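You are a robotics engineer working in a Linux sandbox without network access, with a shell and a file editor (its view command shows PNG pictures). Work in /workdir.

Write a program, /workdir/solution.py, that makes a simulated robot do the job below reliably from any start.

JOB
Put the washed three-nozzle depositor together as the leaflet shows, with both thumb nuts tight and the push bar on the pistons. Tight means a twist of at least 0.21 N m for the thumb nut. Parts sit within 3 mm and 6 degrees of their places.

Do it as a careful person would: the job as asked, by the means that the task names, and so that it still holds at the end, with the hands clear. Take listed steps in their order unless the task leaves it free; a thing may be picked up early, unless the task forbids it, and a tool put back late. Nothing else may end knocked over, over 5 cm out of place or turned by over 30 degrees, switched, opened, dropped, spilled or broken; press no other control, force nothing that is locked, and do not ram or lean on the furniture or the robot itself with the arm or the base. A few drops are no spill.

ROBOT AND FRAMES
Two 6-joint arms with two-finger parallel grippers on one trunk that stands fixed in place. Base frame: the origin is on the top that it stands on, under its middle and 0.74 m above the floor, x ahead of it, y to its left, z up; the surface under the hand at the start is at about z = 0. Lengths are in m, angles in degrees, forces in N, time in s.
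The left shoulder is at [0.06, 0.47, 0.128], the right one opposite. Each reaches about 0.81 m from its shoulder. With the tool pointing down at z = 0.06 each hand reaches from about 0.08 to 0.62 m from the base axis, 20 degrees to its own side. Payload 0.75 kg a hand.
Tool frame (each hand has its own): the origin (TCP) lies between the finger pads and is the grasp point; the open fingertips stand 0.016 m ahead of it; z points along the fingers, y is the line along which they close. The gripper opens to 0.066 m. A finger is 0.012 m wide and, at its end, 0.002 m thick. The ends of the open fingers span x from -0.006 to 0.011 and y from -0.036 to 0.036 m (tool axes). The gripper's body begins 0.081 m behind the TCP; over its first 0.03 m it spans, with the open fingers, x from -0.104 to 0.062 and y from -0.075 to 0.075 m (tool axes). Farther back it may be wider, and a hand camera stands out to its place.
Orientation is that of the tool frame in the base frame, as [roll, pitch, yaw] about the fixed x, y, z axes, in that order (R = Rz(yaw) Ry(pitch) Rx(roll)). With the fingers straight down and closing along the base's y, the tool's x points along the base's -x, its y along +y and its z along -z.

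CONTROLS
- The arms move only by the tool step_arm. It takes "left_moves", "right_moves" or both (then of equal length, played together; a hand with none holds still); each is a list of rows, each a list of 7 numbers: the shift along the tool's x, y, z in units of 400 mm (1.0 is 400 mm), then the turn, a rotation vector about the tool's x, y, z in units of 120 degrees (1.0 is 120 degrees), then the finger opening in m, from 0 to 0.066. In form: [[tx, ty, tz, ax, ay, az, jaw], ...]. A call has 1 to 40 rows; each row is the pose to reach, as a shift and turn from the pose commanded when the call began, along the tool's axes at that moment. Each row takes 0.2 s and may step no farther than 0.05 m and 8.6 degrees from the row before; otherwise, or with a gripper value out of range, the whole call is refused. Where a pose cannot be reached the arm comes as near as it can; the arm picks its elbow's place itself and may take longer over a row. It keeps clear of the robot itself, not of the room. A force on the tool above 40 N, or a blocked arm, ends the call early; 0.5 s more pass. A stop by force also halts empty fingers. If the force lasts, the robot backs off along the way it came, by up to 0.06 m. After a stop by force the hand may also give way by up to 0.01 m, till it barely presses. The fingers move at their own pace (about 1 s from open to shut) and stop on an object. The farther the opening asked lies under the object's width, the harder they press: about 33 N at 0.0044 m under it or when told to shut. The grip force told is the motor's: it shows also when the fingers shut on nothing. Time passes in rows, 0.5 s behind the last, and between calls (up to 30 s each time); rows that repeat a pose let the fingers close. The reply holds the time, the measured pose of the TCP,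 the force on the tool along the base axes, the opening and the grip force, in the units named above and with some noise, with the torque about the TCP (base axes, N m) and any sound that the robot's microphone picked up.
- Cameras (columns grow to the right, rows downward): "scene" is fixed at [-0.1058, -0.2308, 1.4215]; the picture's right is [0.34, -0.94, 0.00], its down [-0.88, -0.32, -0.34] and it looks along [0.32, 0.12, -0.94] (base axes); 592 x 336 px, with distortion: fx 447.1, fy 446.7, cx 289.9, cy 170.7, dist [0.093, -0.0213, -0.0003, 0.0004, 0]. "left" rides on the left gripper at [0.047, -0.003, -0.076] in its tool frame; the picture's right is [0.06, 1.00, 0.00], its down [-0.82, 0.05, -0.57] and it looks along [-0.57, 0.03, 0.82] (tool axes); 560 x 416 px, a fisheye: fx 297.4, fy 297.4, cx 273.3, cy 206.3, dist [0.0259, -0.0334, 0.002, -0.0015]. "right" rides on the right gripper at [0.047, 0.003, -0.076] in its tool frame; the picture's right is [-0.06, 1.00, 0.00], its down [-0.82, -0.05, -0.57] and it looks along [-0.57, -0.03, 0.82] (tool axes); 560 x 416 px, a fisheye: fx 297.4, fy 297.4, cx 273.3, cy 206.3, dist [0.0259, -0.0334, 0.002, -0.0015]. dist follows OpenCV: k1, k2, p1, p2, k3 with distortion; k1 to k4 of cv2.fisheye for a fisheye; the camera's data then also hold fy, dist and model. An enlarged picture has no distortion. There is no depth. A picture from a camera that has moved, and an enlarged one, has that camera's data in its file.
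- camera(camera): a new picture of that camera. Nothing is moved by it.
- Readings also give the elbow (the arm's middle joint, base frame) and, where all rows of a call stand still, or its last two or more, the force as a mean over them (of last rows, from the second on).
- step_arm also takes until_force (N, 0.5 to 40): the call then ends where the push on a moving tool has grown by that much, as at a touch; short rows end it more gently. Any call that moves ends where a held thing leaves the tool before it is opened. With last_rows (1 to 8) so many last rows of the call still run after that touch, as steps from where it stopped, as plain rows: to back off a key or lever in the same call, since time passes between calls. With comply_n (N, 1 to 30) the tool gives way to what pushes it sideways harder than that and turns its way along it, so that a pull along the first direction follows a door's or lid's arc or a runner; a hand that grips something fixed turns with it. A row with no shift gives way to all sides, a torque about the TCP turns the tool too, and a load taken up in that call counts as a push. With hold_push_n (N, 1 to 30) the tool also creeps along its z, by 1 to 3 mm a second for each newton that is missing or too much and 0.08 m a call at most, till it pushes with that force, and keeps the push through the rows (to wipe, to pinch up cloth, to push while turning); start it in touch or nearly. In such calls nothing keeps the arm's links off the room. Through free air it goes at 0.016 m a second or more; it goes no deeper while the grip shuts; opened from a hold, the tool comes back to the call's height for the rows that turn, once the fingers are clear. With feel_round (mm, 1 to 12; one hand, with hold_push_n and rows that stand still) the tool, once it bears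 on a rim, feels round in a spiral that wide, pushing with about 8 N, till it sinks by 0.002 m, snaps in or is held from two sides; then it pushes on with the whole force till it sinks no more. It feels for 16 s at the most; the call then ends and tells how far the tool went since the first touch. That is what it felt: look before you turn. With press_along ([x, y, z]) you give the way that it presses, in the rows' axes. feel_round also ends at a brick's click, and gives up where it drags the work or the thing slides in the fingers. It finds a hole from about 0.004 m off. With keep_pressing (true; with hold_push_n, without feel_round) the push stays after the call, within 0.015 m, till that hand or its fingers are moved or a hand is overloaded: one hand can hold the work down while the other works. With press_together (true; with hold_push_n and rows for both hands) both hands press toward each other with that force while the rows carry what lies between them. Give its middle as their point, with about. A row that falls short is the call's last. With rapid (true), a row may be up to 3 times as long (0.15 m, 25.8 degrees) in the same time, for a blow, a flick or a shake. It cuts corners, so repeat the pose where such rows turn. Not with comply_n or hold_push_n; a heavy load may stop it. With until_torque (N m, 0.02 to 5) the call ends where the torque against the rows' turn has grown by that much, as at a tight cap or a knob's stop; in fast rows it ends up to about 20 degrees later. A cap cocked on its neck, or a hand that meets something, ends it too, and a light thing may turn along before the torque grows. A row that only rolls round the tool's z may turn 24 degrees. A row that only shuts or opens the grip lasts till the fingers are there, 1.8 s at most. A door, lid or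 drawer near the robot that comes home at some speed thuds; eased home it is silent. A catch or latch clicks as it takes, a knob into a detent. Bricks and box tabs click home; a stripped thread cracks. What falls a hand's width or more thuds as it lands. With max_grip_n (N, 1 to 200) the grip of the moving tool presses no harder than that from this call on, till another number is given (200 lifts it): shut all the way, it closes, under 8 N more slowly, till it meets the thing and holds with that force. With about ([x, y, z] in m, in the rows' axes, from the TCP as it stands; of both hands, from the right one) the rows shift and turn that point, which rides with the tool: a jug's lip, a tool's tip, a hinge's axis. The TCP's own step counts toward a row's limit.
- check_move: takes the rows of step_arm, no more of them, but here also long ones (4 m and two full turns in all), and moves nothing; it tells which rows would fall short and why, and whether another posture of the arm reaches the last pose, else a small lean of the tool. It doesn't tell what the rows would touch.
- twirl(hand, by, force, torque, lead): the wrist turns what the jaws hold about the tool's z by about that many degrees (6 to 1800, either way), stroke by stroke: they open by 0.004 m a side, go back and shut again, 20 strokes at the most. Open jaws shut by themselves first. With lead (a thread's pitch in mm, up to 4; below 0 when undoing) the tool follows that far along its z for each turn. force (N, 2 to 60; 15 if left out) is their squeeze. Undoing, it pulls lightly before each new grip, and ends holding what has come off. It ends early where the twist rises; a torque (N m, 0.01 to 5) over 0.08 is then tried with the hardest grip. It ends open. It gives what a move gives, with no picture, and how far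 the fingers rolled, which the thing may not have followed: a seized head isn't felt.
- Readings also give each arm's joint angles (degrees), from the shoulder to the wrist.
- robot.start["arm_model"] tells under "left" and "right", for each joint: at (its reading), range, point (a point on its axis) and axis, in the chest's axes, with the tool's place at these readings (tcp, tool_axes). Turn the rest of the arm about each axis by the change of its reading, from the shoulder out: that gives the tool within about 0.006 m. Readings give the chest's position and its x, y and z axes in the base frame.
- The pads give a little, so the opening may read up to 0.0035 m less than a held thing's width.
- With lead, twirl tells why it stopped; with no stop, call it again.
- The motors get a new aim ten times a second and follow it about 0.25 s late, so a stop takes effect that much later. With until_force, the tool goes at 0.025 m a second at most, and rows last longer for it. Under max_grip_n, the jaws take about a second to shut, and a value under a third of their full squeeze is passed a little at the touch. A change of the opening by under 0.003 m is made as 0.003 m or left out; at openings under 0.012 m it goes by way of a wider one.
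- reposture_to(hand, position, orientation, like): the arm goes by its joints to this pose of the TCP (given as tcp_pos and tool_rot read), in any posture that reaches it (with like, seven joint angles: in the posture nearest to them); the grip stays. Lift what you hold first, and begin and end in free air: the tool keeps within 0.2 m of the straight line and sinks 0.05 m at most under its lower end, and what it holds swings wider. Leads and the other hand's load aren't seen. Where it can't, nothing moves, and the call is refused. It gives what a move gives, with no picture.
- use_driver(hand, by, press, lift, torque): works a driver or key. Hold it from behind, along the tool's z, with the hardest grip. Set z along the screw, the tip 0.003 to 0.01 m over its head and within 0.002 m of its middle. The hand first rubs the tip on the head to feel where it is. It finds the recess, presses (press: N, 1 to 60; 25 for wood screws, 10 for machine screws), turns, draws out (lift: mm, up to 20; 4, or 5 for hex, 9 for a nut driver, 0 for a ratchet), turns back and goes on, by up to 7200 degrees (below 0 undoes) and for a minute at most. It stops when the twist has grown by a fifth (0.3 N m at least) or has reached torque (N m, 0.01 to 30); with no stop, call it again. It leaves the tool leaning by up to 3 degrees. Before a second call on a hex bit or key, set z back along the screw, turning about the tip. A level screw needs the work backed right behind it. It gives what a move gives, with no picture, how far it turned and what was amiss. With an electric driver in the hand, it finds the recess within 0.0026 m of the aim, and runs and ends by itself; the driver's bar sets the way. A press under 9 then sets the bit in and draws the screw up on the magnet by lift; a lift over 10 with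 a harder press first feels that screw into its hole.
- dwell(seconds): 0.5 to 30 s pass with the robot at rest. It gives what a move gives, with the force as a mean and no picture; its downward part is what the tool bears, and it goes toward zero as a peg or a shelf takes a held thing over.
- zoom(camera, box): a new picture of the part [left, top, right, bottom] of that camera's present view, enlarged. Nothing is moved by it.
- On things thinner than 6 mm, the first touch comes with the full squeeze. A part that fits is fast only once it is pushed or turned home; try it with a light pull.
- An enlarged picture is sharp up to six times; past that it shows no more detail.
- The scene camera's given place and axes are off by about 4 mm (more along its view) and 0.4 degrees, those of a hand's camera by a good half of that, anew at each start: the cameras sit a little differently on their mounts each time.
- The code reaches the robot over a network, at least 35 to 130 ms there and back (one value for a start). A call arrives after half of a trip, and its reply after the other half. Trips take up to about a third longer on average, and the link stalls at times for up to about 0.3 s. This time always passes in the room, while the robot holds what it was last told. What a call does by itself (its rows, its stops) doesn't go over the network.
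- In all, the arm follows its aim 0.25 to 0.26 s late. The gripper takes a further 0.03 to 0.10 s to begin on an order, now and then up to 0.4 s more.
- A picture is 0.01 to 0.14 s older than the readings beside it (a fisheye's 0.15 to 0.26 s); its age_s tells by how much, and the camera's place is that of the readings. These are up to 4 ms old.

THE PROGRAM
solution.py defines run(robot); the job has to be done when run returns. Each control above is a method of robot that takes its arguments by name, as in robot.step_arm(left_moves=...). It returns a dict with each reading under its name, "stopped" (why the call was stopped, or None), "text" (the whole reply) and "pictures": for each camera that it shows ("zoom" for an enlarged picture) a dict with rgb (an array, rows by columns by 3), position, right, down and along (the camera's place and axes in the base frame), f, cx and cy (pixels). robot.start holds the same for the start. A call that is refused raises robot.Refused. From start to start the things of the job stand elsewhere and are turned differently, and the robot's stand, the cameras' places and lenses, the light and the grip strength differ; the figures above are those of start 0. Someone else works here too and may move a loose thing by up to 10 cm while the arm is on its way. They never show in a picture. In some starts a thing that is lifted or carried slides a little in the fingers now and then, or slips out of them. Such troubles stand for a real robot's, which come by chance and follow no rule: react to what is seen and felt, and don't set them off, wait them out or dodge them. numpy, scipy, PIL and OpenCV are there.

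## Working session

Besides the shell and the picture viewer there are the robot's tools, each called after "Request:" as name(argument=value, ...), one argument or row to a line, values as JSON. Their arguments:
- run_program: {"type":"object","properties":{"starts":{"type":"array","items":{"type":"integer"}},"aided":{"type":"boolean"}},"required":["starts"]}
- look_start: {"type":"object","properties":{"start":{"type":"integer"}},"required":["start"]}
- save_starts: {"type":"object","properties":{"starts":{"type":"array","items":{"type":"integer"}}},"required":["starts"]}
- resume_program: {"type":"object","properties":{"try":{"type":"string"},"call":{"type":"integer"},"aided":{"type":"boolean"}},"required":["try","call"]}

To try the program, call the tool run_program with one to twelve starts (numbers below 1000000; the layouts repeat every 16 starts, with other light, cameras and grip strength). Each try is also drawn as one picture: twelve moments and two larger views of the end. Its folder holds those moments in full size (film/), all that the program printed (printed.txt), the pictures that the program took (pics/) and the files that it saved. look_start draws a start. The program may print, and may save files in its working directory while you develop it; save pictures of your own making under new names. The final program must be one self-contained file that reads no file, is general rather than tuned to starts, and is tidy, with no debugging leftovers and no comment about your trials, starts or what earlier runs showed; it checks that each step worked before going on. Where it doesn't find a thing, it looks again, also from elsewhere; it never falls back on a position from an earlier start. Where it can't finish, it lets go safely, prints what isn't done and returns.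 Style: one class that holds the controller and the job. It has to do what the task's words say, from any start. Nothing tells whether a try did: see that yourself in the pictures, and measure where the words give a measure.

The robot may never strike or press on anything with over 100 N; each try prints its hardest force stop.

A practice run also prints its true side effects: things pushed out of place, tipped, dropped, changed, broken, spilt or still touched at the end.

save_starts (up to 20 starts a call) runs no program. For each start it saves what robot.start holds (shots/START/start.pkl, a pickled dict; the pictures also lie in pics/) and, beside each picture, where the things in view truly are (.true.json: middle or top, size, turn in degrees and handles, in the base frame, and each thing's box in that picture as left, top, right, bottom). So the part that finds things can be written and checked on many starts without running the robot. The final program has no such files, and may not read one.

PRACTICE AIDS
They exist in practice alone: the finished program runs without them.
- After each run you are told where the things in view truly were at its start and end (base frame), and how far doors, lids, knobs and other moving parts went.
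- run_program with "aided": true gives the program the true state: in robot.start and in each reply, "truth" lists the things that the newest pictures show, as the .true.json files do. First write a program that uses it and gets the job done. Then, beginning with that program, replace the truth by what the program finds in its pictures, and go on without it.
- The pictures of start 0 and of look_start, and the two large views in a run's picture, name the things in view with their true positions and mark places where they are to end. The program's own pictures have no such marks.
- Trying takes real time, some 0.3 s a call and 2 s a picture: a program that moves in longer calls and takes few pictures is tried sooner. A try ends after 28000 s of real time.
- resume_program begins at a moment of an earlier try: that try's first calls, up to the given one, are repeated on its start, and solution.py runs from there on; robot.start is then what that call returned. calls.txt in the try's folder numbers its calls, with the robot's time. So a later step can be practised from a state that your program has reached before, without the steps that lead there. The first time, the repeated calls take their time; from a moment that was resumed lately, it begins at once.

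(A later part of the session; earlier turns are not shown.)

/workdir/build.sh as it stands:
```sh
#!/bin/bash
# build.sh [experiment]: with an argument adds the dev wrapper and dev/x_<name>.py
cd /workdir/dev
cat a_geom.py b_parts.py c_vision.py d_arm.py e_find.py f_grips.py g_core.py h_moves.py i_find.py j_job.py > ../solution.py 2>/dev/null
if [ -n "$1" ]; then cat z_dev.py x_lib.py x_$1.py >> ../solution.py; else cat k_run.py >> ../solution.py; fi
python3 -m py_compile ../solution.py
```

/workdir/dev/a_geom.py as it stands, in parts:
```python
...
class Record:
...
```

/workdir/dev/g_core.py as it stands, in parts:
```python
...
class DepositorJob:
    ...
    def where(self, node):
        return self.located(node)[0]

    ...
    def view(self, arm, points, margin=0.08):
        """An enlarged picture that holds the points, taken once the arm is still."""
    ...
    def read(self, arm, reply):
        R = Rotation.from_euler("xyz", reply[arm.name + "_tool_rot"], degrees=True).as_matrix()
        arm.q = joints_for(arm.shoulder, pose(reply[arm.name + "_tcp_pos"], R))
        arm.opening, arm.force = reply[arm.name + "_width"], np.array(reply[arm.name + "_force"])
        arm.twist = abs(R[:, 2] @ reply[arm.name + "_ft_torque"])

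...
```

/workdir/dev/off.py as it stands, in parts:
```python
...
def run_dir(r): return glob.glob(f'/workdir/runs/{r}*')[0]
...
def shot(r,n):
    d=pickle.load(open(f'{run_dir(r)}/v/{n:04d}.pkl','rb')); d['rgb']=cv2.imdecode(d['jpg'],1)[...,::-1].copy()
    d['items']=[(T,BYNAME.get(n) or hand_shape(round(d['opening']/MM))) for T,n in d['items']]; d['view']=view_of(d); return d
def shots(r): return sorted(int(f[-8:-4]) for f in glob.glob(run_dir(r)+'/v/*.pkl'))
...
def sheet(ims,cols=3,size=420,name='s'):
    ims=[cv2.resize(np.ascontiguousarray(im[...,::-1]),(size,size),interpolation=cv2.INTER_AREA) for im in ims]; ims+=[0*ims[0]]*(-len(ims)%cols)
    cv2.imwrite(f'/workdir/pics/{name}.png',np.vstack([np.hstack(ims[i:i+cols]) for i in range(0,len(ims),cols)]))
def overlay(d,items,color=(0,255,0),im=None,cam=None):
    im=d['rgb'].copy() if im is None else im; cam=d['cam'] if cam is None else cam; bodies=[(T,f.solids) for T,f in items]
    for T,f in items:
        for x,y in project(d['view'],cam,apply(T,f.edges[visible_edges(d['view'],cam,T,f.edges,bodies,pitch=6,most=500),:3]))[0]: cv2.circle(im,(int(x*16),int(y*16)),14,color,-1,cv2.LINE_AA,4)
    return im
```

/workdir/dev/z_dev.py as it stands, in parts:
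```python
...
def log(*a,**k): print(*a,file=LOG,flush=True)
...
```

```bash
cd /workdir && cat dev/j_job.py dev/k_run.py
```

```text
    # ------------------------------------------------------------ the frame

    def stud_costs(self, T):
        """For frame poses T: how hard it is for each arm to turn a nut on each stud."""
        tops = np.stack([(T @ (x * MM, 0, 0.172, 1))[..., :3] for x in STUDS], axis=-2)
        q = np.stack([self.joints(arm, poses(tops, DOWN)) for arm in self.arms])
        near_trunk = ((0.19 - np.linalg.norm(tops[..., :2], axis=-1)).clip(0) / 0.04) ** 2
        return 2 * strain(q * (1, 1, 1, 1, 1, 0)) + near_trunk

    def awkwardness(self, T):
        """For frame poses T: a cost of putting on the nuts, which lie on the left, and the plate and bar, on the right."""
        left, right = self.stud_costs(T)
        cost = np.minimum(left, right + 0.4).sum(axis=-1)
        for form, height in ((PLATE, 0.175), (BAR, 0.215)):
            grips = GRIPS[form.name]
            tools = T[:, None, None] @ pose(Z * height) @ spins_of(form)[:, None] @ np.array([grip.tool for grip in grips])
            left, right = [(strain(self.joints(arm, tools)) + [grip.cost for grip in grips]).min(axis=(1, 2)) for arm in self.arms]
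            cost += np.minimum(left + 2 * RELAY, right)
        return np.minimum(cost, 100)

    def frame_move(self):
        """A plan to slide the frame to where the hands can work on it with ease; None if it had better stay."""
        T, grips = self.where(self.frame), GRIPS[FRAME.name]
        start = np.array([*T[:2, 3], yaw_of(T)])
        goals = np.array(box(np.arange(0.18, 0.35, 0.015), np.arange(-0.02, 0.09, 0.015), start[2] + np.radians(np.arange(-100, 101, 10))))

        def flat(rows):
            return poses(rows * (1, 1, 0), about(Z, rows[..., 2]))

        costs = self.awkwardness(flat(goals)) + 0.8 + np.abs(goals - start) @ (2, 2, 0.4)
        own = self.bad_luck(grips, T) + [grip.cost for grip in grips]
        least, best = self.awkwardness(T[None])[0], None
        for k in np.argsort(costs)[:400]:
            if costs[k] >= least:
                break
            path = flat(np.linspace(start, goals[k], 8))
            room = self.room_for(self.frame, path)
            if room.min() < min(room[0], 0.012) or room[-1] < 0.015:
                continue
            tools = path[:, None, None] @ spins_of(FRAME)[:, None] @ np.array([grip.tool for grip in grips])
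            for arm in self.arms:
                q = self.joints(arm, tools)
                cost = costs[k] + 30 * max(0.04 - room[-1], 0) + 0.3 * strain(q).max(axis=0) + own
                cost[(np.abs(np.diff(q, axis=0)).max(axis=(0, -1)) > 0.6) | (np.abs(q[..., 5]).max(axis=0) > 140 * DEG)] = np.inf
                fine = cost < least
                if fine.any():
                    cost[fine] += np.where(self.clearance(arm, q[0, fine], hand_balls(WIDE_OPEN)).min(axis=-1) < 0.8, np.inf, 0)
                spin, g = np.unravel_index(cost.argmin(), cost.shape)
                if cost[spin, g] < least:
                    least, best = cost[spin, g], Record(thing=self.frame, arm=arm, grip=grips[g], stance=T, tool=tools[0, spin, g],
                                                        end=tools[-1, spin, g], seat=Record(pose=path[-1], on_frame=False))
        return best

    def slide_frame(self, plan):
        """Ease the frame's weight and slide it. It twists in the fingers, so it is looked at and the hand goes on."""
        arm, frame, nominal = plan.arm, self.frame, self.frame.pose
        self.line(arm, shifted(self.where(arm), Z * 0.008))
        for _ in range(3):
            if self.line(arm, self.tool_over(plan, 0.008), step=0.004):
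                break
            to_origin = carried(plan.grip.pinch, frame.pose[:3, 3])
            upright = self.where(arm)[2, :3]
            twist = spread_of(2, 1.5)
            twist[3:, 3:] += np.outer(upright, upright) * (10 * DEG) ** 2
            self.loosen(frame, to_origin @ twist @ to_origin.T)
            self.look(arm, [frame])
            miss = step_between(self.where(frame), self.where(frame) @ inverse(frame.pose) @ inverse(self.where(arm))
                                @ self.tool_over(plan, 0) @ frame.pose)
            if np.linalg.norm(miss[:2]) < 0.006 and abs(miss[5]) < 4 * DEG:
                break
        T = self.where(frame)
        T = flat_pose(*T[:2, 3], yaw_of(T))
        self.line(arm, shifted(self.where(arm), -Z * 0.008))
        self.line(arm, T @ inverse(nominal))
        self.let_go(arm)
        self.assume(frame, T, spread_of((3, 3, 0.1), (0.03, 0.03, 3)))
        if not self.look(arm, [frame])[0]:
            raise Setback("the frame isn't where it was put")

    def set_frame(self):
        for _ in range(4):
            plan = self.frame_move()
            if plan is None:
                return
            if self.pick(plan):
                self.slide_frame(plan)

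    # ------------------------------------------------------------ the nuts

    def roll(self, arm, by, step=23 * DEG, axis=0.0, lead=0.0, **options):
        """Turn the wrist about a line along the tool's z, at x = axis, advancing by lead for each turn."""
        while abs(by) > 1e-6:
            part = np.clip(by, -min(170 * DEG, 39 * step), min(170 * DEG, 39 * step))
            angles = np.linspace(0, part, 2 + int(abs(part) / step))[1:]
            stopped = self.send(arm, poses(X * axis + Z * lead * angles[:, None] / (2 * np.pi), about(Z, angles)) @ pose(-X * axis), **options)
            if stopped:
                return stopped
            by -= part
        return None

    def reach_nut(self, seat):
        """Put the open fingers of the better arm round a nut; gives the arm and the wrist's free range."""
        nut, side = seat.thing, int(seat.pose[0, 3] > 0)
        arm = self.arms[np.argmin(self.stud_costs(self.where(self.frame))[:, side])]
        self.trouble = self.where(nut)[:3, 3]
        rolls = np.radians(np.arange(-160, 161, 10))
        q = np.tile(self.joints(arm, pose(self.place(seat)[:3, 3] + Z * NUT_GRIP, DOWN)), (len(rolls), 1))
        q[:, 5] = rolls
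        free = np.isfinite(strain(q)) & (self.clearance(arm, q, hand_balls(44), ignore=[nut]).min(axis=1) > 0.5)
        runs = np.flatnonzero(np.diff(np.r_[False, free, False])).reshape(-1, 2) - (0, 1)
        if not len(runs) or np.diff(runs).max() < 6:
            raise Setback("a stud is out of reach")
        first, last = rolls[runs[np.diff(runs).argmax()]]
        q = self.joints(arm, pose(self.where(nut)[:3, 3] + Z * (NUT_GRIP + 0.028), DOWN))
        arm.jaw = 44 * MM
        self.travel(arm, np.r_[q[:5], first].clip(LOWEST, HIGHEST))
        self.centre_on(arm, seat, 0, 0.02, 2 * MM)
        self.line(arm, shifted(self.where(arm), -Z * 0.018))
        return arm, first, last

    def centre_on(self, arm, seat, axis, above, tolerance):
        """Look at the frame, which creeps while the nuts are turned, and set the hand upright over a nut."""
        self.loosen(self.frame, self.slacks(self.frame)[0])
        self.check_frame(arm, seat)
        R = self.where(arm)[:3, :3]
        goal = pose(self.where(seat.thing)[:3, 3] + Z * (NUT_GRIP + above), swing(R[:, 2], -Z) @ R) @ pose(-X * axis)
        self.line(arm, goal)
        self.settle(arm, goal, np.zeros(3), np.array([1, 1, 1.6]) * tolerance)

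    def stroke(self, arm, seat, first, by, force, **options):
        """Take a nut anew at that roll of the wrist and turn it down; gives why the turn ended early, if it did."""
        nut, axis = seat.thing, (PAD_MIDDLE if force > 10 else 1.5) * MM
        self.grip(arm, 40 * MM)
        self.roll(arm, first - arm.aim[5])
        self.centre_on(arm, seat, axis, 0, 0.7 * MM)
        self.grip(arm, 0, force)
        if not 24 * MM < arm.opening < 32 * MM:
            raise Setback("the fingers missed a thumb nut")
        before = arm.q[5]
        stopped = self.roll(arm, by, axis=axis, lead=PITCH, **options)
        nut.pose[2, 3] = max(nut.pose[2, 3] - 0.985 * PITCH * (arm.q[5] - before) / (2 * np.pi), seat.pose[2, 3])
        return stopped

    def leave_nut(self, arm):
        self.grip(arm, 44 * MM)
        self.line(arm, shifted(self.where(arm), Z * 0.028))

    def run_down(self, seat):
        """Turn a nut, by count, till just short of the plate, which one nut alone would tip up."""
        arm, first, last = self.reach_nut(seat)
        while (gap := seat.thing.pose[2, 3] - seat.pose[2, 3] - 0.4 * MM) > 0.1 * MM:
            if self.stroke(arm, seat, first, min(last - first, gap / PITCH * 2 * np.pi), 10, until_torque=0.15):
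                break
        self.leave_nut(arm)

    def tighten(self, seat, twist):
        """Turn a nut on till the wrist, which adds its own friction, reads that twist."""
        arm, first, last = self.reach_nut(seat)
        for _ in range(int(6 * np.pi / (last - first)) + 1):
            if self.stroke(arm, seat, first, last - first - 30 * DEG, 200, step=4 * DEG, until_torque=max(twist - 0.12, 0.1)):
                for _ in range(10):
                    if min(arm.twist, self.steady_twist(arm)) >= twist:
                        return self.leave_nut(arm)
                    self.roll(arm, 3 * DEG, axis=PAD_MIDDLE * MM)
        self.leave_nut(arm)
        raise Setback("a thumb nut doesn't come tight")

    def steady_twist(self, arm):
        self.take(self.robot.dwell(seconds=0.5))
        return arm.twist

    # ------------------------------------------------------------ the job

    def install(self, form):
        """Fill the seats for one kind of part, those farthest from where the parts lie first."""
        for _ in range(20):
            empty = [seat for seat in self.seats if seat.form is form and not seat.thing]
            if not empty:
                return
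            things = [thing for thing in self.things if thing.form is form and thing not in [seat.thing for seat in self.seats]]
            if not things:
                raise Setback(f"a {form.name} is missing")
            side = np.sign(sum(self.where(thing)[1, 3] for thing in things))
            seat = min(empty, key=lambda seat: side * self.place(seat)[1, 3])
            for thing in things:
                if thing.parent:
                    seat, things = min(empty, key=lambda seat: abs(seat.pose[0, 3] - thing.pose[0, 3])), [thing]
                    break
            thing = min(things, key=lambda thing: self.route(thing, seat, False).cost)
            plan = self.route(thing, seat, not thing.parent)
            if not np.isfinite(plan.cost):
                self.trouble = self.where(thing)[:3, 3]
                raise Setback(f"a {form.name} is out of reach")
            if not self.pick(plan):
                continue
            self.bring(plan)
            if plan.seat is seat:
                self.check_seat(plan.arm, seat, thing)
            elif not self.look(plan.arm, [thing])[0]:
                raise Setback(f"the {form.name} didn't stay where it was put")
        raise Setback(f"a {form.name} won't sit right")

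    def recover(self):
        """Free the hands and look round again."""
        for arm in self.arms:
            thing = arm.held
            if thing and thing is not self.frame and arm.opening > EMPTY:
                self.put_aside(arm)
            elif thing:
                self.trouble = self.where(thing)[:3, 3]
                self.let_go(arm)
            elif arm.jaw == 0:
                self.leave_nut(arm)
        self.survey(self.trouble)

    def put_aside(self, arm):
        """Set the held part down on the table as gently as its grip allows."""
        thing, index = arm.held, self.arms.index(arm)
        k = GRIPS[thing.form.name].index(thing.grip)
        options = [(self.holds(thing.form, rest.pose, 0.04, [thing]), rest) for rest in self.rests(thing)]
        (cost, tools), rest = min(options, key=lambda option: option[0][0][index, k] + 2 * option[1].cost)
        plan = Record(arm=arm, thing=thing, seat=rest, end=tools[index, k])
        if np.isfinite(cost[index, k]):
            self.line(arm, shifted(self.where(arm), Z * 0.04))
            self.travel(arm, self.joints(arm, self.tool_over(plan, 0.04)))
            self.lower(plan)
        self.trouble = self.where(thing)[:3, 3]
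        self.let_go(arm)

    def persist(self, step):
        """Do a step, taking stock after each setback; False if it fails time and again."""
        for attempt in range(8):
            try:
                if attempt:
                    self.recover()
                step()
                return True
            except (Setback, self.robot.Refused) as setback:
                print(f"Setback: {setback}.")
                self.mishaps.append((self.tried, self.trouble))
        return False

    def steps(self):
        first, second = [seat for seat in self.seats if seat.form is NUT]
        return [("finding the parts", self.survey),
                ("standing the frame within reach", self.set_frame),
                ("the nozzles", lambda: self.install(NOZZLE)),
                ("the barrels", lambda: self.install(BARREL)),
                ("the clamp plate", lambda: self.install(PLATE)),
                ("the thumb nuts", lambda: self.install(NUT)),
                ("running down the first nut", lambda: self.run_down(first)),
                ("running down the second nut", lambda: self.run_down(second)),
                ("snugging the second nut", lambda: self.tighten(second, SNUG)),
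                ("tightening the first nut", lambda: self.tighten(first, TIGHT)),
                ("tightening the second nut", lambda: self.tighten(second, TIGHT)),
                ("the pistons", lambda: self.install(PISTON)),
                ("the push bar", lambda: self.install(BAR))]

    def assemble(self):
        steps = self.steps()
        while steps and self.persist(steps[0][1]):
            steps.pop(0)
        self.persist(self.stand_clear)
        print("Not done: " + ", ".join(name for name, _ in steps) + "." if steps else "The depositor is put together.")

    def stand_clear(self):
        if any(arm.jaw == 0 for arm in self.arms):
            raise Setback("a hand is still shut")
        for arm in self.arms:
            self.park(arm)


def run(robot):
    DepositorJob(robot).assemble()
```

```bash
cd /workdir && cat dev/z_dev.py dev/x_lib.py dev/x_survey.py dev/off.py dev/sub.py dev/v.py lg.sh
```

```text
# ================================================================ development only
import pickle, os, time, traceback
def one_thread():
    import ctypes
    cv2.setNumThreads(1)
        for n in ('openblas_set_num_threads','openblas_set_num_threads64_','scipy_openblas_set_num_threads64_','scipy_openblas_set_num_threads'):
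            try: getattr(ctypes.CDLL(l),n)(1)
            except Exception: pass
try: one_thread()
except Exception: pass
np.set_printoptions(suppress=True, linewidth=200, precision=2)
SHAPES={'depositor frame':FRAME,'depositor nozzle':NOZZLE,'depositor barrel':BARREL,'depositor piston':PISTON,'clamp plate':PLATE,'push bar':BAR,'thumb nut':NUT,'barrel drainer':LEFT_DRAINER,'piston drainer':RIGHT_DRAINER,'depositor leaflet':LEAFLET}
GRIPID={id(g):(n,k) for n in GRIPS for k,g in enumerate(GRIPS[n])}
def true_pose(t):
    R=turn(Z*t['yaw']*DEG)@turn(X*t['tilt']*DEG); return pose(np.array(t['centre'])-R[:,2]*t['size'][2]/2,R)
LOG=open('log.txt','w'); REC=open('rec.pkl','wb')
def log(*a,**k): print(*a,file=LOG,flush=True)
class Spy:
    def __init__(s,r): s.r=r; s.start=r.start; s.Refused=r.Refused; s.n=0; s.last=r.start; s.truth=r.start.get('truth'); s.clock=0
    def __getattr__(s,name):
        def call(**k):
            s.n+=1; out=getattr(s.r,name)(**k); s.last=out; s.clock=out.get('clock',s.clock)
            if out.get('pictures'): s.picture=list(out['pictures'].values())[0]; s.truth=out.get('truth')
            if out.get('stopped') or 'sound' in out['text'] or 'short' in out['text'] or name=='twirl':
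                log(f'  [{s.n}] {name}:',' | '.join(l for l in out['text'].split('\n') if not l.startswith(('left_','right_','chest','left joints','right joints','clock','truth')))[:600])
            return out
        return call
class Dev(DepositorJob):
    def __init__(s,robot):
        s.shot=None; s.t0=time.time(); s.cpu0=time.process_time(); os.makedirs('v',exist_ok=True)
        if 'scene' in (robot.start.get('pictures') or {}): super().__init__(Spy(robot))
        else: s.robot=Spy(robot)
    def say(s,*a): log(f'[{s.robot.n} t{s.robot.clock:.0f} r{time.time()-s.t0:.0f} c{time.process_time()-s.cpu0:.0f}]',*a,flush=True)
    def flush(s):
        if s.shot is None: return
        n,arm,v,p,items,cam,notes=s.shot; s.shot=None
        im=p['rgb'].copy(); bodies=[(T,f.solids) for T,f in items]
        for T,f in items:
            at=project(v,cam,apply(T,f.edges[visible_edges(v,cam,T,f.edges,bodies,pitch=6,most=500),:3]))[0]
            for x,y in at: cv2.circle(im,(int(x*16),int(y*16)),12,(0,255,0),-1,cv2.LINE_AA,4)
        cv2.imwrite(f'v/{n:04d}.jpg',im[...,::-1],[1,85])
        pickle.dump(dict({k:x for k,x in p.items() if k!='rgb'},n=n,hand=arm,items=[(T,f.name) for T,f in items],cam=cam,truth=s.robot.truth,**s.extra,jpg=cv2.imencode('.jpg',p['rgb'][...,::-1],[1,96])[1]),open(f'v/{n:04d}.pkl','wb'))
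        log(f'  view {n} {arm} f{v.f:.0f}',' '.join(notes),flush=True)
    def note_view(s,arm,text=None):
        n,a,v,p,_,_,notes=s.shot
        s.shot=(n,a,v,p,[(s.where(t),t.form) for t in s.things+[arm.hand]],s.where(arm.camera),notes+([text] if text else []))
        s.extra=dict(q=arm.q,errors=arm.errors.copy(),opening=arm.opening,tool=s.where(arm),mount=arm.camera.pose,held=arm.held and arm.held.form.name)
    def view(s,arm,*a,**k):
        s.flush(); v=super().view(arm,*a,**k); s.shot=(s.robot.n,arm.name,v,s.robot.picture,None,None,[]); s.note_view(arm); return v
    def take(s,reply): s.flush(); return super().take(reply)
    def send(s,arm,moves,**o):
        r=super().send(arm,moves,**o); l=s.robot.last
        pickle.dump(dict(n=s.robot.n,arm=arm.name,aim=arm.aim,q=arm.q,F=arm.force,M=l[arm.name+'_ft_torque'],stopped=r,o=o),REC); REC.flush()
        if 'hold_push_n' in o: log('  ',l['text'].split('clock')[0][:400],[x for x in l['text'].split('\n') if not x.startswith(('left','right','chest','clock','truth'))])
        return r
    def measure(s,view,arm,thing,*a,**k):
        rel=lambda: inverse(s.where(arm.camera))@s.where(thing)
        before=rel(); r=super().measure(view,arm,thing,*a,**k); after=rel()
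        if r is not None and s.shot and s.shot[2] is view:
            rot=angle(before[:3,2],after[:3,2]) if thing.form.round else np.linalg.norm(step_between(before,after)[3:])
            s.note_view(arm,f'{thing.form.name[:8]}:{r:.2f}({np.linalg.norm(after[:3,3]-before[:3,3])*1e3:.1f},{rot/DEG:.1f})')
        return r
    def versus(s,thing):
        T=s.where(thing); c=T[:3,3]+T[:3,2]*thing.form.height/2
        ts=[t for t in s.robot.truth or [] if t['name'] in SHAPES and SHAPES[t['name']].name==thing.form.name]
        if not ts: return ''
        t=min(ts,key=lambda t:np.linalg.norm(c-t['centre'])); return f"{thing.form.name} est {c*1e3} tilt {angle(T[:3,2],Z)/DEG:.1f} yaw {yaw_of(T)/DEG:.1f} true {t['centre']} tilt {t['tilt']} yaw {t['yaw']}"
    def save(s,name='state.pkl'):
        s.flush(); d={k:v for k,v in s.__dict__.items() if k not in('robot','shot','t0','cpu0','extra')}
        P=pickle.Pickler(open(name,'wb')); P.persistent_id=lambda o: 'Record' if o is Record else GRIPID[id(o)] if id(o) in GRIPID else o.name if isinstance(o,Record) and hasattr(o,'edges') and (o.name=='hand' or o in SHAPES.values()) else None; P.dump(d); s.say('saved',name)
    def load(s,name):
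        U=type('U',(pickle.Unpickler,),{'find_class':lambda u,m,n:Record if n in('SimpleNamespace','Record') else pickle.Unpickler.find_class(u,m,n)})(open(name,'rb')); U.persistent_load=lambda n:Record if n=='Record' else GRIPS[n[0]][n[1]] if isinstance(n,tuple) else {f.name:f for f in list(SHAPES.values())+[hand_shape(66)]}[n]; s.__dict__.update(U.load()); s.take(s.robot.start)
    def survey(s,near=None):
        if REAL: return super().survey(near)
        spots=[(.34,.30),(.22,.42),(.47,.40),(.48,.14),(.25,.08),(.34,-.26),(.25,-.08),(.48,-.14),(.47,-.40),(.22,-.42)] if near is None else [near[:2]]*2
        used=[]; done=[]
        if near is not None:
            for t in list(s.things):
                if t.parent is None and t.form.name not in LANDMARKS and np.linalg.norm(s.where(t)[:2,3]-near[:2])<.15 and t.form is not LEAFLET: s.forget(t)
        for x,y in spots:
            van=s.vantage(np.array([x,y,.02]),used if near is not None else ()); used.append(van.way); arm=van.arm; v=s.overview(van)
            for t in s.robot.truth:
                f=SHAPES[t['name']]; T=true_pose(t); cov=spread_of((.5,.5,.1),(.03,.03,.4)) if t['tilt']==0 else spread_of(3,8)
                mid=lambda o:apply(s.where(o),Z*f.height/2); same=[o for o in s.things if o.form is f]
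                if f.name in LANDMARKS+('leaflet',) and same:
                    if np.linalg.norm(mid(same[0])-t['centre'])>.008 and f is not LEAFLET: s.assume(same[0],T,cov)
                elif not any(np.linalg.norm(mid(o)-t['centre'])<.012 for o in same):
                    o=s.new_thing(f,T,cov)
                    if f is FRAME: s.frame=o
            order=sorted([t for t in s.things if t.form in (FRAME,LEFT_DRAINER,RIGHT_DRAINER,PLATE)],key=lambda t:np.linalg.norm(s.where(t)[:2,3]-(x,y)))
            for t in order: s.measure(v,arm,t)
            s.measure(v,arm,arm.hand)
            for t in s.things:
                if t not in order and t.form is not LEAFLET and t.parent is None: s.measure(v,arm,t)
    def line(s,arm,goal,*a,**k):
        r=super().line(arm,goal,*a,**k); p=getattr(s,'tracing',None)
        if p: LOG.write('(%.1f %.1f %.1f|%d) '%(*(inverse(s.place(p.seat))@s.where(p.thing))[:3,3]*1e3,arm.force[2]))
        return r
    def lower(s,p):
        s.tracing=p
        try: super().lower(p)
        finally: s.tracing=None
        s.say('lowered %.1f'%(s.height(p)*1e3),'elbow %.0f'%(p.arm.q[2]/DEG))
    def pick(s,p):
        s.say('PICK',p.thing.form.name,p.arm.name,'tilt %.0f'%(p.grip.tilt/DEG),'z %.0f'%(apply(p.grip.tool,p.grip.pinch)[2]*1e3),'cost %.2f'%getattr(p,'cost',0),'from',p.stance[:3,3]*1e3,'%.0f'%(angle(p.stance[:3,2],Z)/DEG),'to',s.place(p.seat)[:3,3]*1e3,'' if p.seat.on_frame else 'TABLE %.0f'%(yaw_of(p.seat.pose)/DEG))
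        r=super().pick(p); s.say('picked',r,p.arm.opening); return r
    def check_seat(s,arm,seat,t):
        try: super().check_seat(arm,seat,t)
        finally: s.say('SEAT',seat.thing is t,s.versus(t))
    def slide_frame(s,p): super().slide_frame(p); s.say(s.versus(s.frame),'awk',s.awkwardness(s.where(s.frame)[None]))
    def stroke(s,arm,seat,first,by,force,**o):
        r=super().stroke(arm,seat,first,by,force,**o); s.say('stroke',arm.name,'%.0f of %.0f gap %.1f twist %.2f w %.1f'%((arm.q[5]-first)/DEG,by/DEG,seat.thing.pose[2,3]*1e3-150,arm.twist,arm.opening*1e3),s.versus(seat.thing).split('true')[-1]); return r
    def steady_twist(s,arm): a=arm.twist; r=super().steady_twist(arm); LOG.write('tw %.0f %.2f %.2f; '%(arm.q[5]/DEG,a,r)); return r
    def persist(s,step):
        def logged():
            try: step()
            except Exception as e: s.say('SETBACK',repr(e)); raise
        r=super().persist(logged); s.stepno=getattr(s,'stepno',0)+1; s.save(f'step{s.stepno}.pkl'); return r
REAL=False
def aim(s,arm,x,y,z=0.3,yaw=0,pitch=0):
    T=pose((x,y,z),turn(Z*yaw*DEG)@turn(-Y*pitch*DEG)@DOWN); s.travel(arm,s.joints(arm,T))
def of(s,form): return [t for t in s.things if t.form.name==form.name]
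def run(robot):
    s=Dev(robot)
    try: main(s)
    except Exception: log(traceback.format_exc()); s.flush()
def resume(s,path):
    s.load(path); k=s.stepno; steps=s.steps; s.steps=lambda:steps()[k:]; Dev.steps=lambda s:DepositorJob.steps(s)[k:]; del s.steps; s.assemble()
def main(s):
    pickle.dump(s.robot.start,open('start.pkl','wb'))
    for x,y in SPOTS: s.overview(s.vantage(np.array([x,y,.02])))
    s.flush()
# exec this: the built solution as a library, with helpers for saved runs
import os,pickle,glob,sys,json
os.chdir('/tmp'); exec(open('/workdir/solution.py').read())
BYNAME={f.name:f for f in SHAPES.values()}
def run_dir(r): return glob.glob(f'/workdir/runs/{r}*')[0]
def recs(r):
    f=open(run_dir(r)+'/rec.pkl','rb'); out=[]
    try:
        while 1: out.append(pickle.load(f))
    except EOFError: return out
def shot(r,n):
    d=pickle.load(open(f'{run_dir(r)}/v/{n:04d}.pkl','rb')); d['rgb']=cv2.imdecode(d['jpg'],1)[...,::-1].copy()
    d['items']=[(T,BYNAME.get(n) or hand_shape(round(d['opening']/MM))) for T,n in d['items']]; d['view']=view_of(d); return d
def shots(r): return sorted(int(f[-8:-4]) for f in glob.glob(run_dir(r)+'/v/*.pkl'))
def job_at(d,st=0):
    s=DepositorJob(Record(start=pickle.load(open(f'/workdir/shots/{st}/start.pkl','rb'))))
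    for T,f in d['items']:
        if f.name!='hand': s.new_thing(f,T,spread_of(1,1))
    s.frame=of(s,FRAME)[0]; arm=getattr(s,d['hand']); arm.errors=d['errors']; arm.q=d['q']; arm.camera.pose=d['mount']; return s,arm
def sheet(ims,cols=3,size=420,name='s'):
    ims=[cv2.resize(np.ascontiguousarray(im[...,::-1]),(size,size),interpolation=cv2.INTER_AREA) for im in ims]; ims+=[0*ims[0]]*(-len(ims)%cols)
    cv2.imwrite(f'/workdir/pics/{name}.png',np.vstack([np.hstack(ims[i:i+cols]) for i in range(0,len(ims),cols)]))
def overlay(d,items,color=(0,255,0),im=None,cam=None):
    im=d['rgb'].copy() if im is None else im; cam=d['cam'] if cam is None else cam; bodies=[(T,f.solids) for T,f in items]
    for T,f in items:
        for x,y in project(d['view'],cam,apply(T,f.edges[visible_edges(d['view'],cam,T,f.edges,bodies,pitch=6,most=500),:3]))[0]: cv2.circle(im,(int(x*16),int(y*16)),14,color,-1,cv2.LINE_AA,4)
    return im
def sub(p,*pairs):
    p='/workdir/dev/'+p; s=open(p).read()
    for a,b in zip(pairs[::2],pairs[1::2]):
        if isinstance(a,tuple): i=s.index(a[0]); a=s[i:s.index(a[1],i)]
        assert s.count(a)==1,(p,a,s.count(a)); s=s.replace(a,b)
    open(p,'w').write(s)
# python3 dev/v.py RUN n1,n2,.. [cols] [size] [raw]
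import sys,cv2,glob,pickle,numpy as np
run=glob.glob(f'/workdir/runs/{sys.argv[1]}*')[0]; cols=int(sys.argv[3]) if len(sys.argv)>3 else 3; size=int(sys.argv[4]) if len(sys.argv)>4 else 420
ns=sorted(int(f[-8:-4]) for f in glob.glob(run+'/v/*.jpg'))
a=sys.argv[2]; ns=ns if a=='all' else ns[int(a):] if a[0]=='-' else [n for n in ns if int(a.split(':')[0])<=n<=int(a.split(':')[1])] if ':' in a else [int(x) for x in a.split(',')]
ims=[]
for n in ns:
    im=cv2.imdecode(pickle.load(open(f'{run}/v/{n:04d}.pkl','rb'))['jpg'],1) if len(sys.argv)>5 else cv2.imread(f'{run}/v/{n:04d}.jpg')
    im=cv2.resize(im,(size,size),interpolation=cv2.INTER_AREA); cv2.putText(im,str(n),(4,16),0,0.6,(0,255,255),2); ims.append(im)
ims+=[0*ims[0]]*(-len(ims)%cols)
cv2.imwrite('/workdir/pics/s.png',np.vstack([np.hstack(ims[i:i+cols]) for i in range(0,len(ims),cols)]))
#!/bin/bash
# lg.sh RUN from to [v]: short log between two call numbers
awk -v a=${2:-0} -v b=${3:-99999} '{ if (match($0,/\[[0-9]+[] ]/)) n=substr($0,RSTART+1,RLENGTH-2)+0; if ($1=="view") n=$2+0; if (n>=a && n<=b) print }' /workdir/runs/$1*/log.txt | ( [ -n "$4" ] && cat || grep -v '^  view' ) | sed 's/true \[/T[/; s/  */ /g; s/ r[0-9]* c[0-9]*\]/]/; s/; the commanded pose is now the measured one//' | grep -v "^ \['" | cut -c1-${W:-260}
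```

```bash
cd /workdir && python3 dev/v.py 029_start29 all 4 400 raw
```

```text
(no output)
```

View /workdir/pics/s.png

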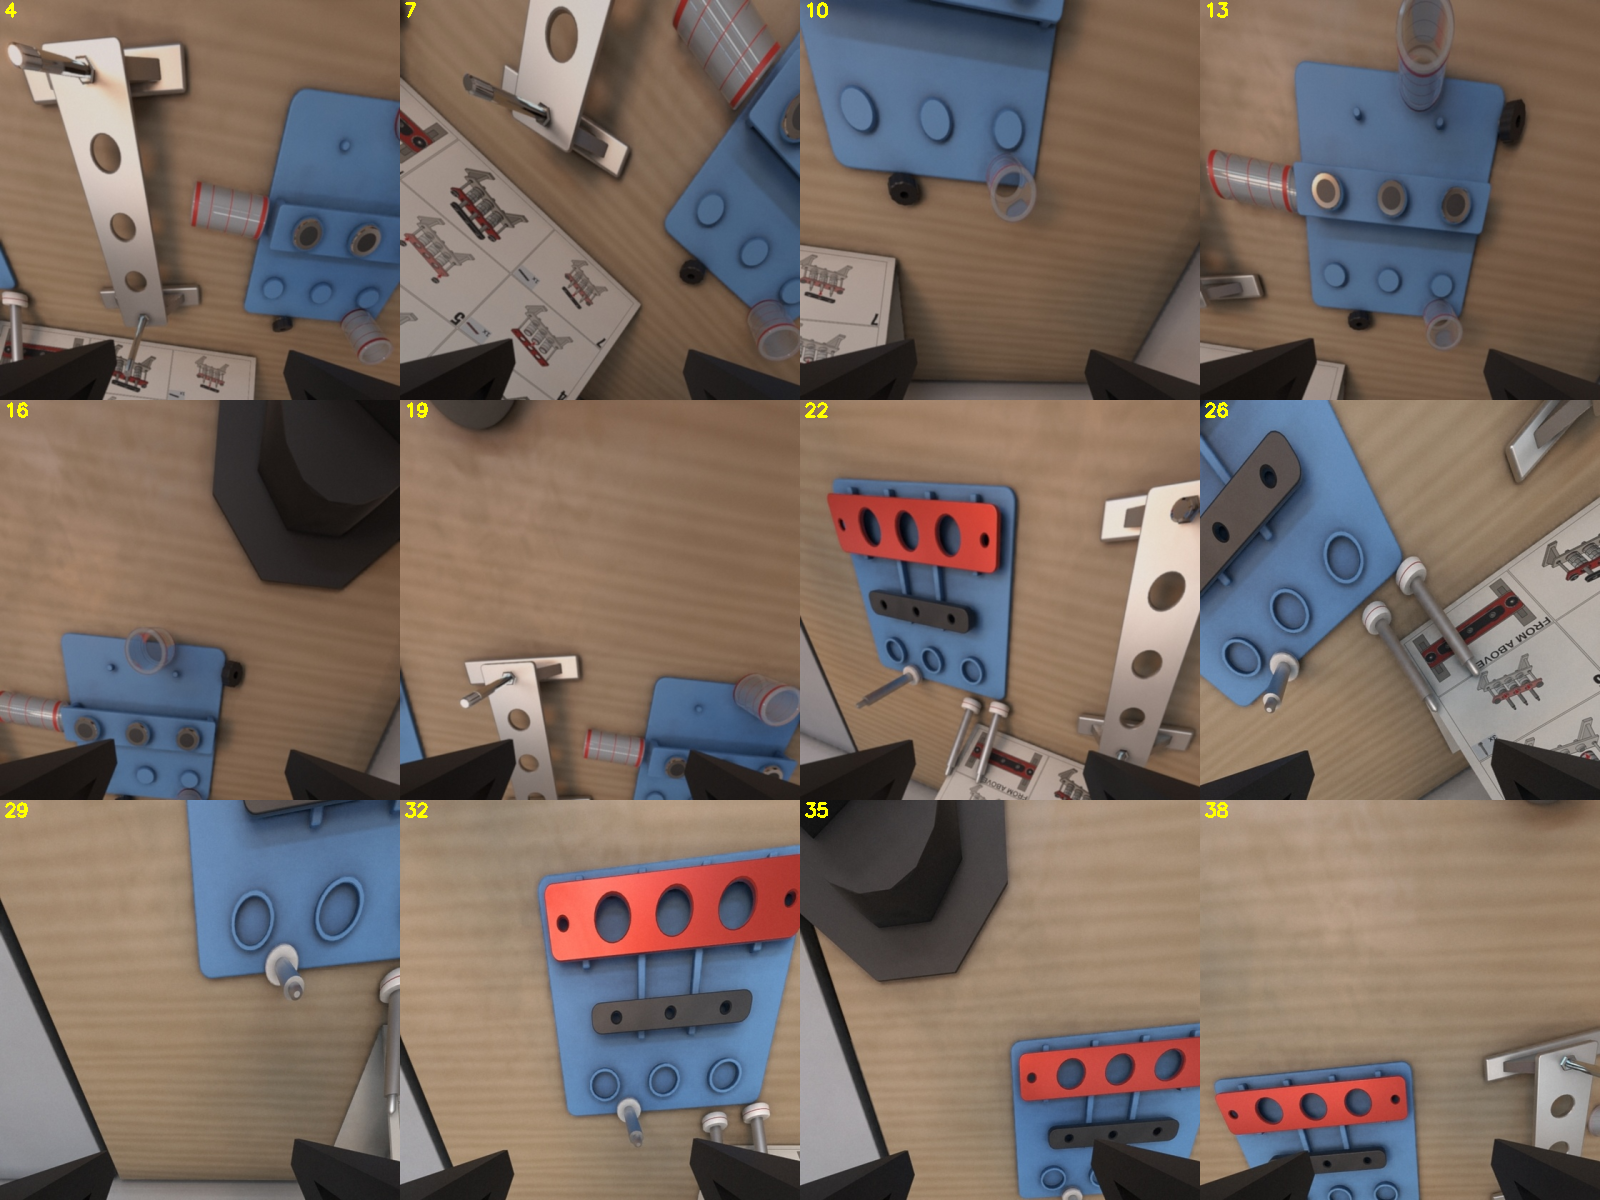

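```bash
cd /workdir && cat > /tmp/a.py <<'EOF'
exec(open('/workdir/dev/off.py').read())
ims=[]
for st in range(16,32):
    r=f'02?_start{st}'
    ns=shots(r)
    ims+=[shot(r,ns[3])['rgb'],shot(r,ns[6])['rgb']]
sheet(ims,8,230)
EOF
python3 /tmp/a.py
```

```text
(no output)
```

View /workdir/pics/s.png

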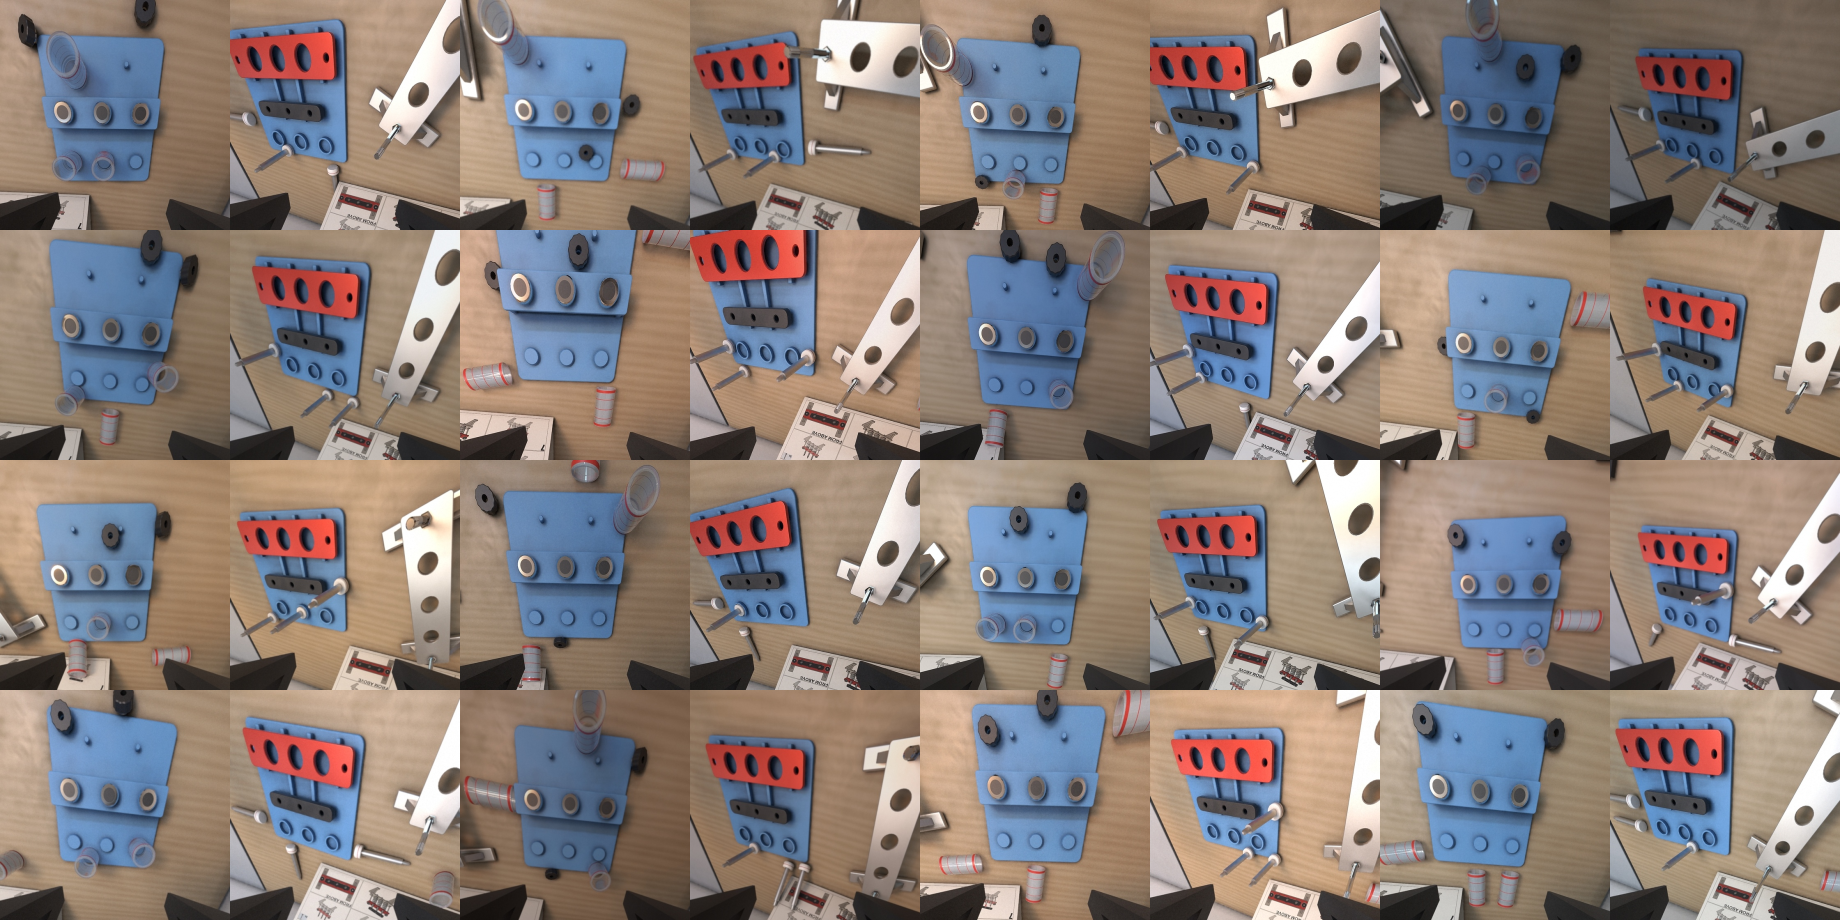

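```bash
cd /workdir && cat > dev/offd.py <<'EOF'
# exec this: survey dataset helpers
exec(open('/workdir/dev/off.py').read())
def load(st,cls=None):
    r=f'02[89]_start{st}'; s=(cls or DepositorJob)(Record(start=pickle.load(open(run_dir(r)+'/start.pkl','rb'))))
    views=[]; truth={}
    for n in shots(r):
        d=shot(r,n); v=d['view']; v.arm=getattr(s,d['hand']); v.q=d['q']; v.opening=d['opening']; v.raw=d['rgb']; v.n=n; views.append(v)
        for t in d['truth']: truth[(t['name'],tuple(np.round(t['centre'],2)))]=t
    return s,views,list(truth.values())
def draw(s,v,items=None,color=(0,255,0)):
    items=items or [(s.where(t),t.form) for t in s.things]
    return overlay(dict(rgb=v.raw,view=v,cam=v.camera),items,color)
EOF
cat > /tmp/a.py <<'EOF'
exec(open('/workdir/dev/offd.py').read())
ims=[]
for st,k in ((29,3),(29,7),(19,3),(27,0),(21,6),(24,1)):
    s,V,tr=load(st); v=V[k]
    L=np.log(v.rgb+6); a=L[...,0]-L[...,2]; b=L[...,0]+L[...,2]-2*L[...,1]
    g=lambda x:np.repeat(np.clip(x,0,255).astype(np.uint8)[...,None],3,2)
    ims+=[v.raw,cv2.applyColorMap(g((a+.8)/1.6*255),cv2.COLORMAP_TURBO)[...,::-1],cv2.applyColorMap(g((b+.4)/.8*255),cv2.COLORMAP_TURBO)[...,::-1]]
sheet(ims,6,310)
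EOF
python3 /tmp/a.py
```

```text
(no output)
```

View /workdir/pics/s.png

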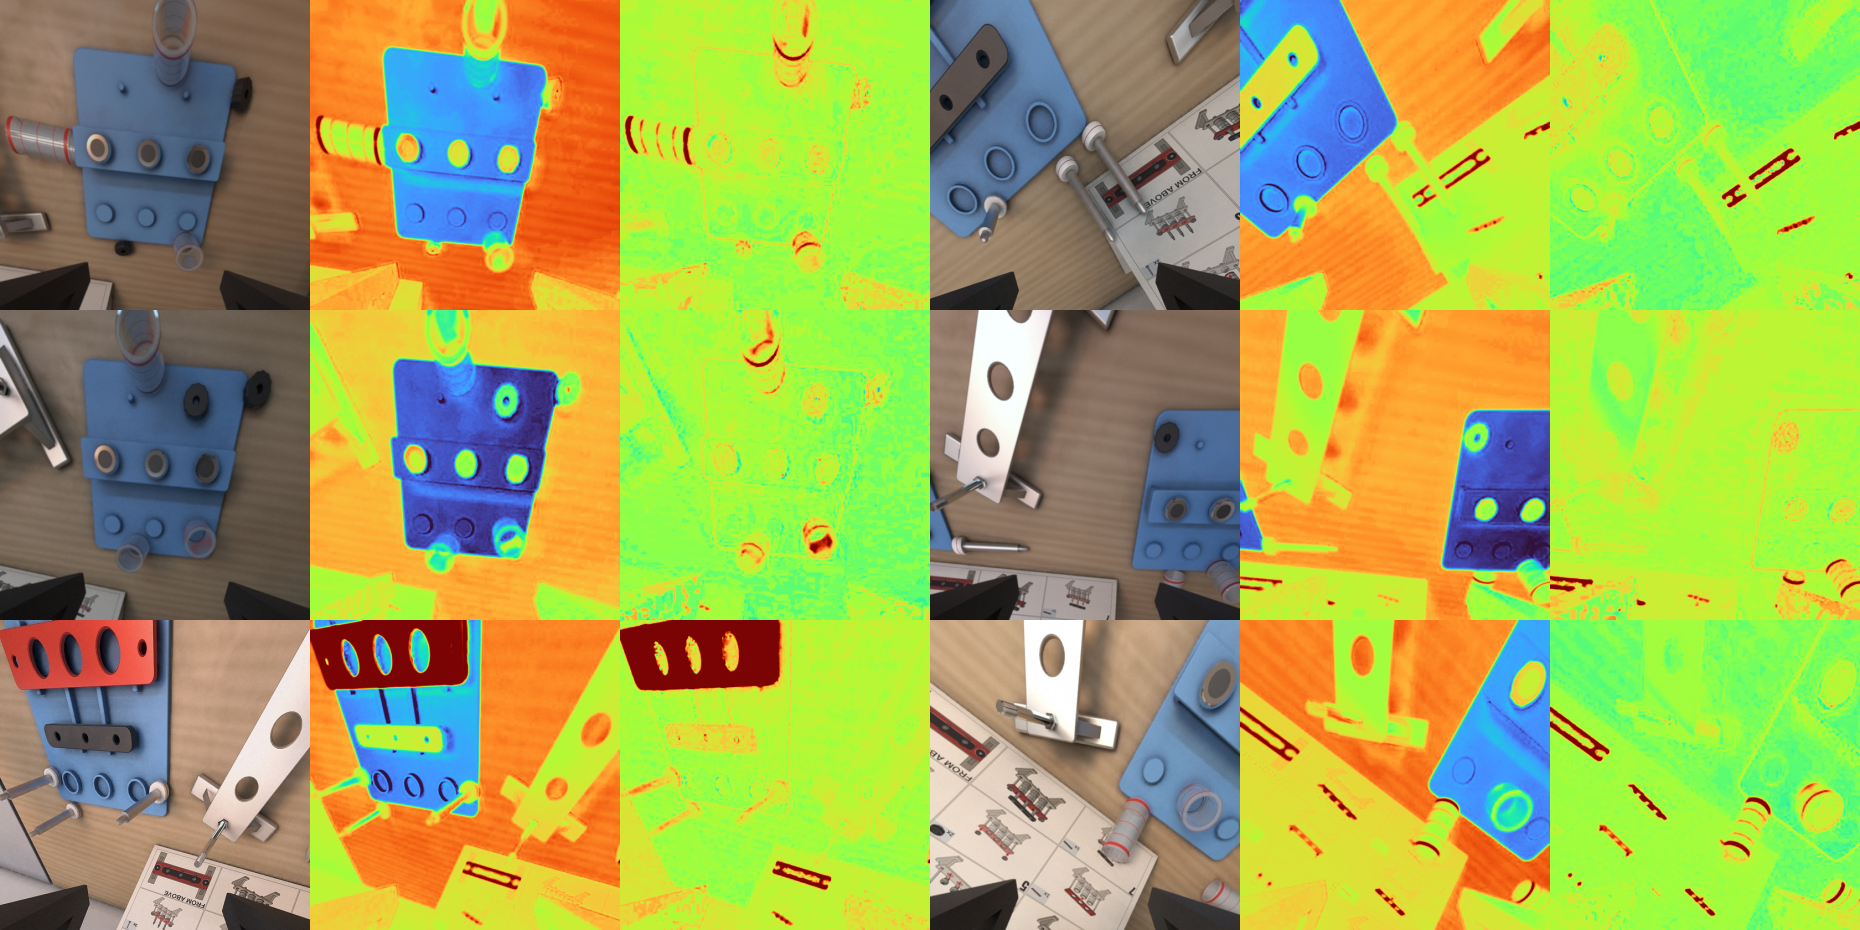

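```bash
cd /workdir && cat > dev/e_find.py <<'EOF'


# ---------------------------------------------------------------- searching pictures for a shape

WOOD, BLUISH, REDDISH, BLACK, GREY = 1, 2, 4, 8, 16
CELL = 3


def colours_of(view):
    """A colour class for each cell of a view, judged against the wood of the table, which is the warmest plain thing."""
    r, g, b = np.log(view.rgb[CELL // 2::CELL, CELL // 2::CELL] + 6).transpose(2, 0, 1)
    warmth, redness = r - b, r + b - 2 * g
    plain = (redness < np.median(redness) + 0.15) & (g > np.median(g) - 0.4)
    wood = plain & (warmth > np.percentile(warmth[plain], 90) - 0.15)
    warmth, redness, light = (layer - np.median(layer[wood]) for layer in (warmth, redness, g))
    blue = np.median(np.r_[warmth[warmth < -0.7], -0.95])
    return np.select([warmth < blue + 0.15, (light < -0.7) & (redness < 0.3), redness > 0.13, warmth > -0.14],
                     [BLUISH, BLACK, REDDISH, WOOD], GREY).astype(np.uint8)
EOF
./build.sh survey; cat > /tmp/a.py <<'EOF'
exec(open('/workdir/dev/offd.py').read())
PAL=np.zeros((32,3),np.uint8); PAL[1]=(150,110,60); PAL[2]=(40,80,220); PAL[4]=(255,0,0); PAL[8]=0; PAL[16]=230
ims=[]
for st,k in ((29,3),(29,7),(19,3),(27,0),(21,6),(24,1),(19,6),(22,2),(23,4),(17,8),(27,9),(20,5)):
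    s,V,tr=load(st); v=V[k]
    ims+=[v.raw,cv2.resize(PAL[colours_of(v)],(560,560),interpolation=0)]
sheet(ims,6,300)
EOF
python3 /tmp/a.py
```

```text
(no output)
```

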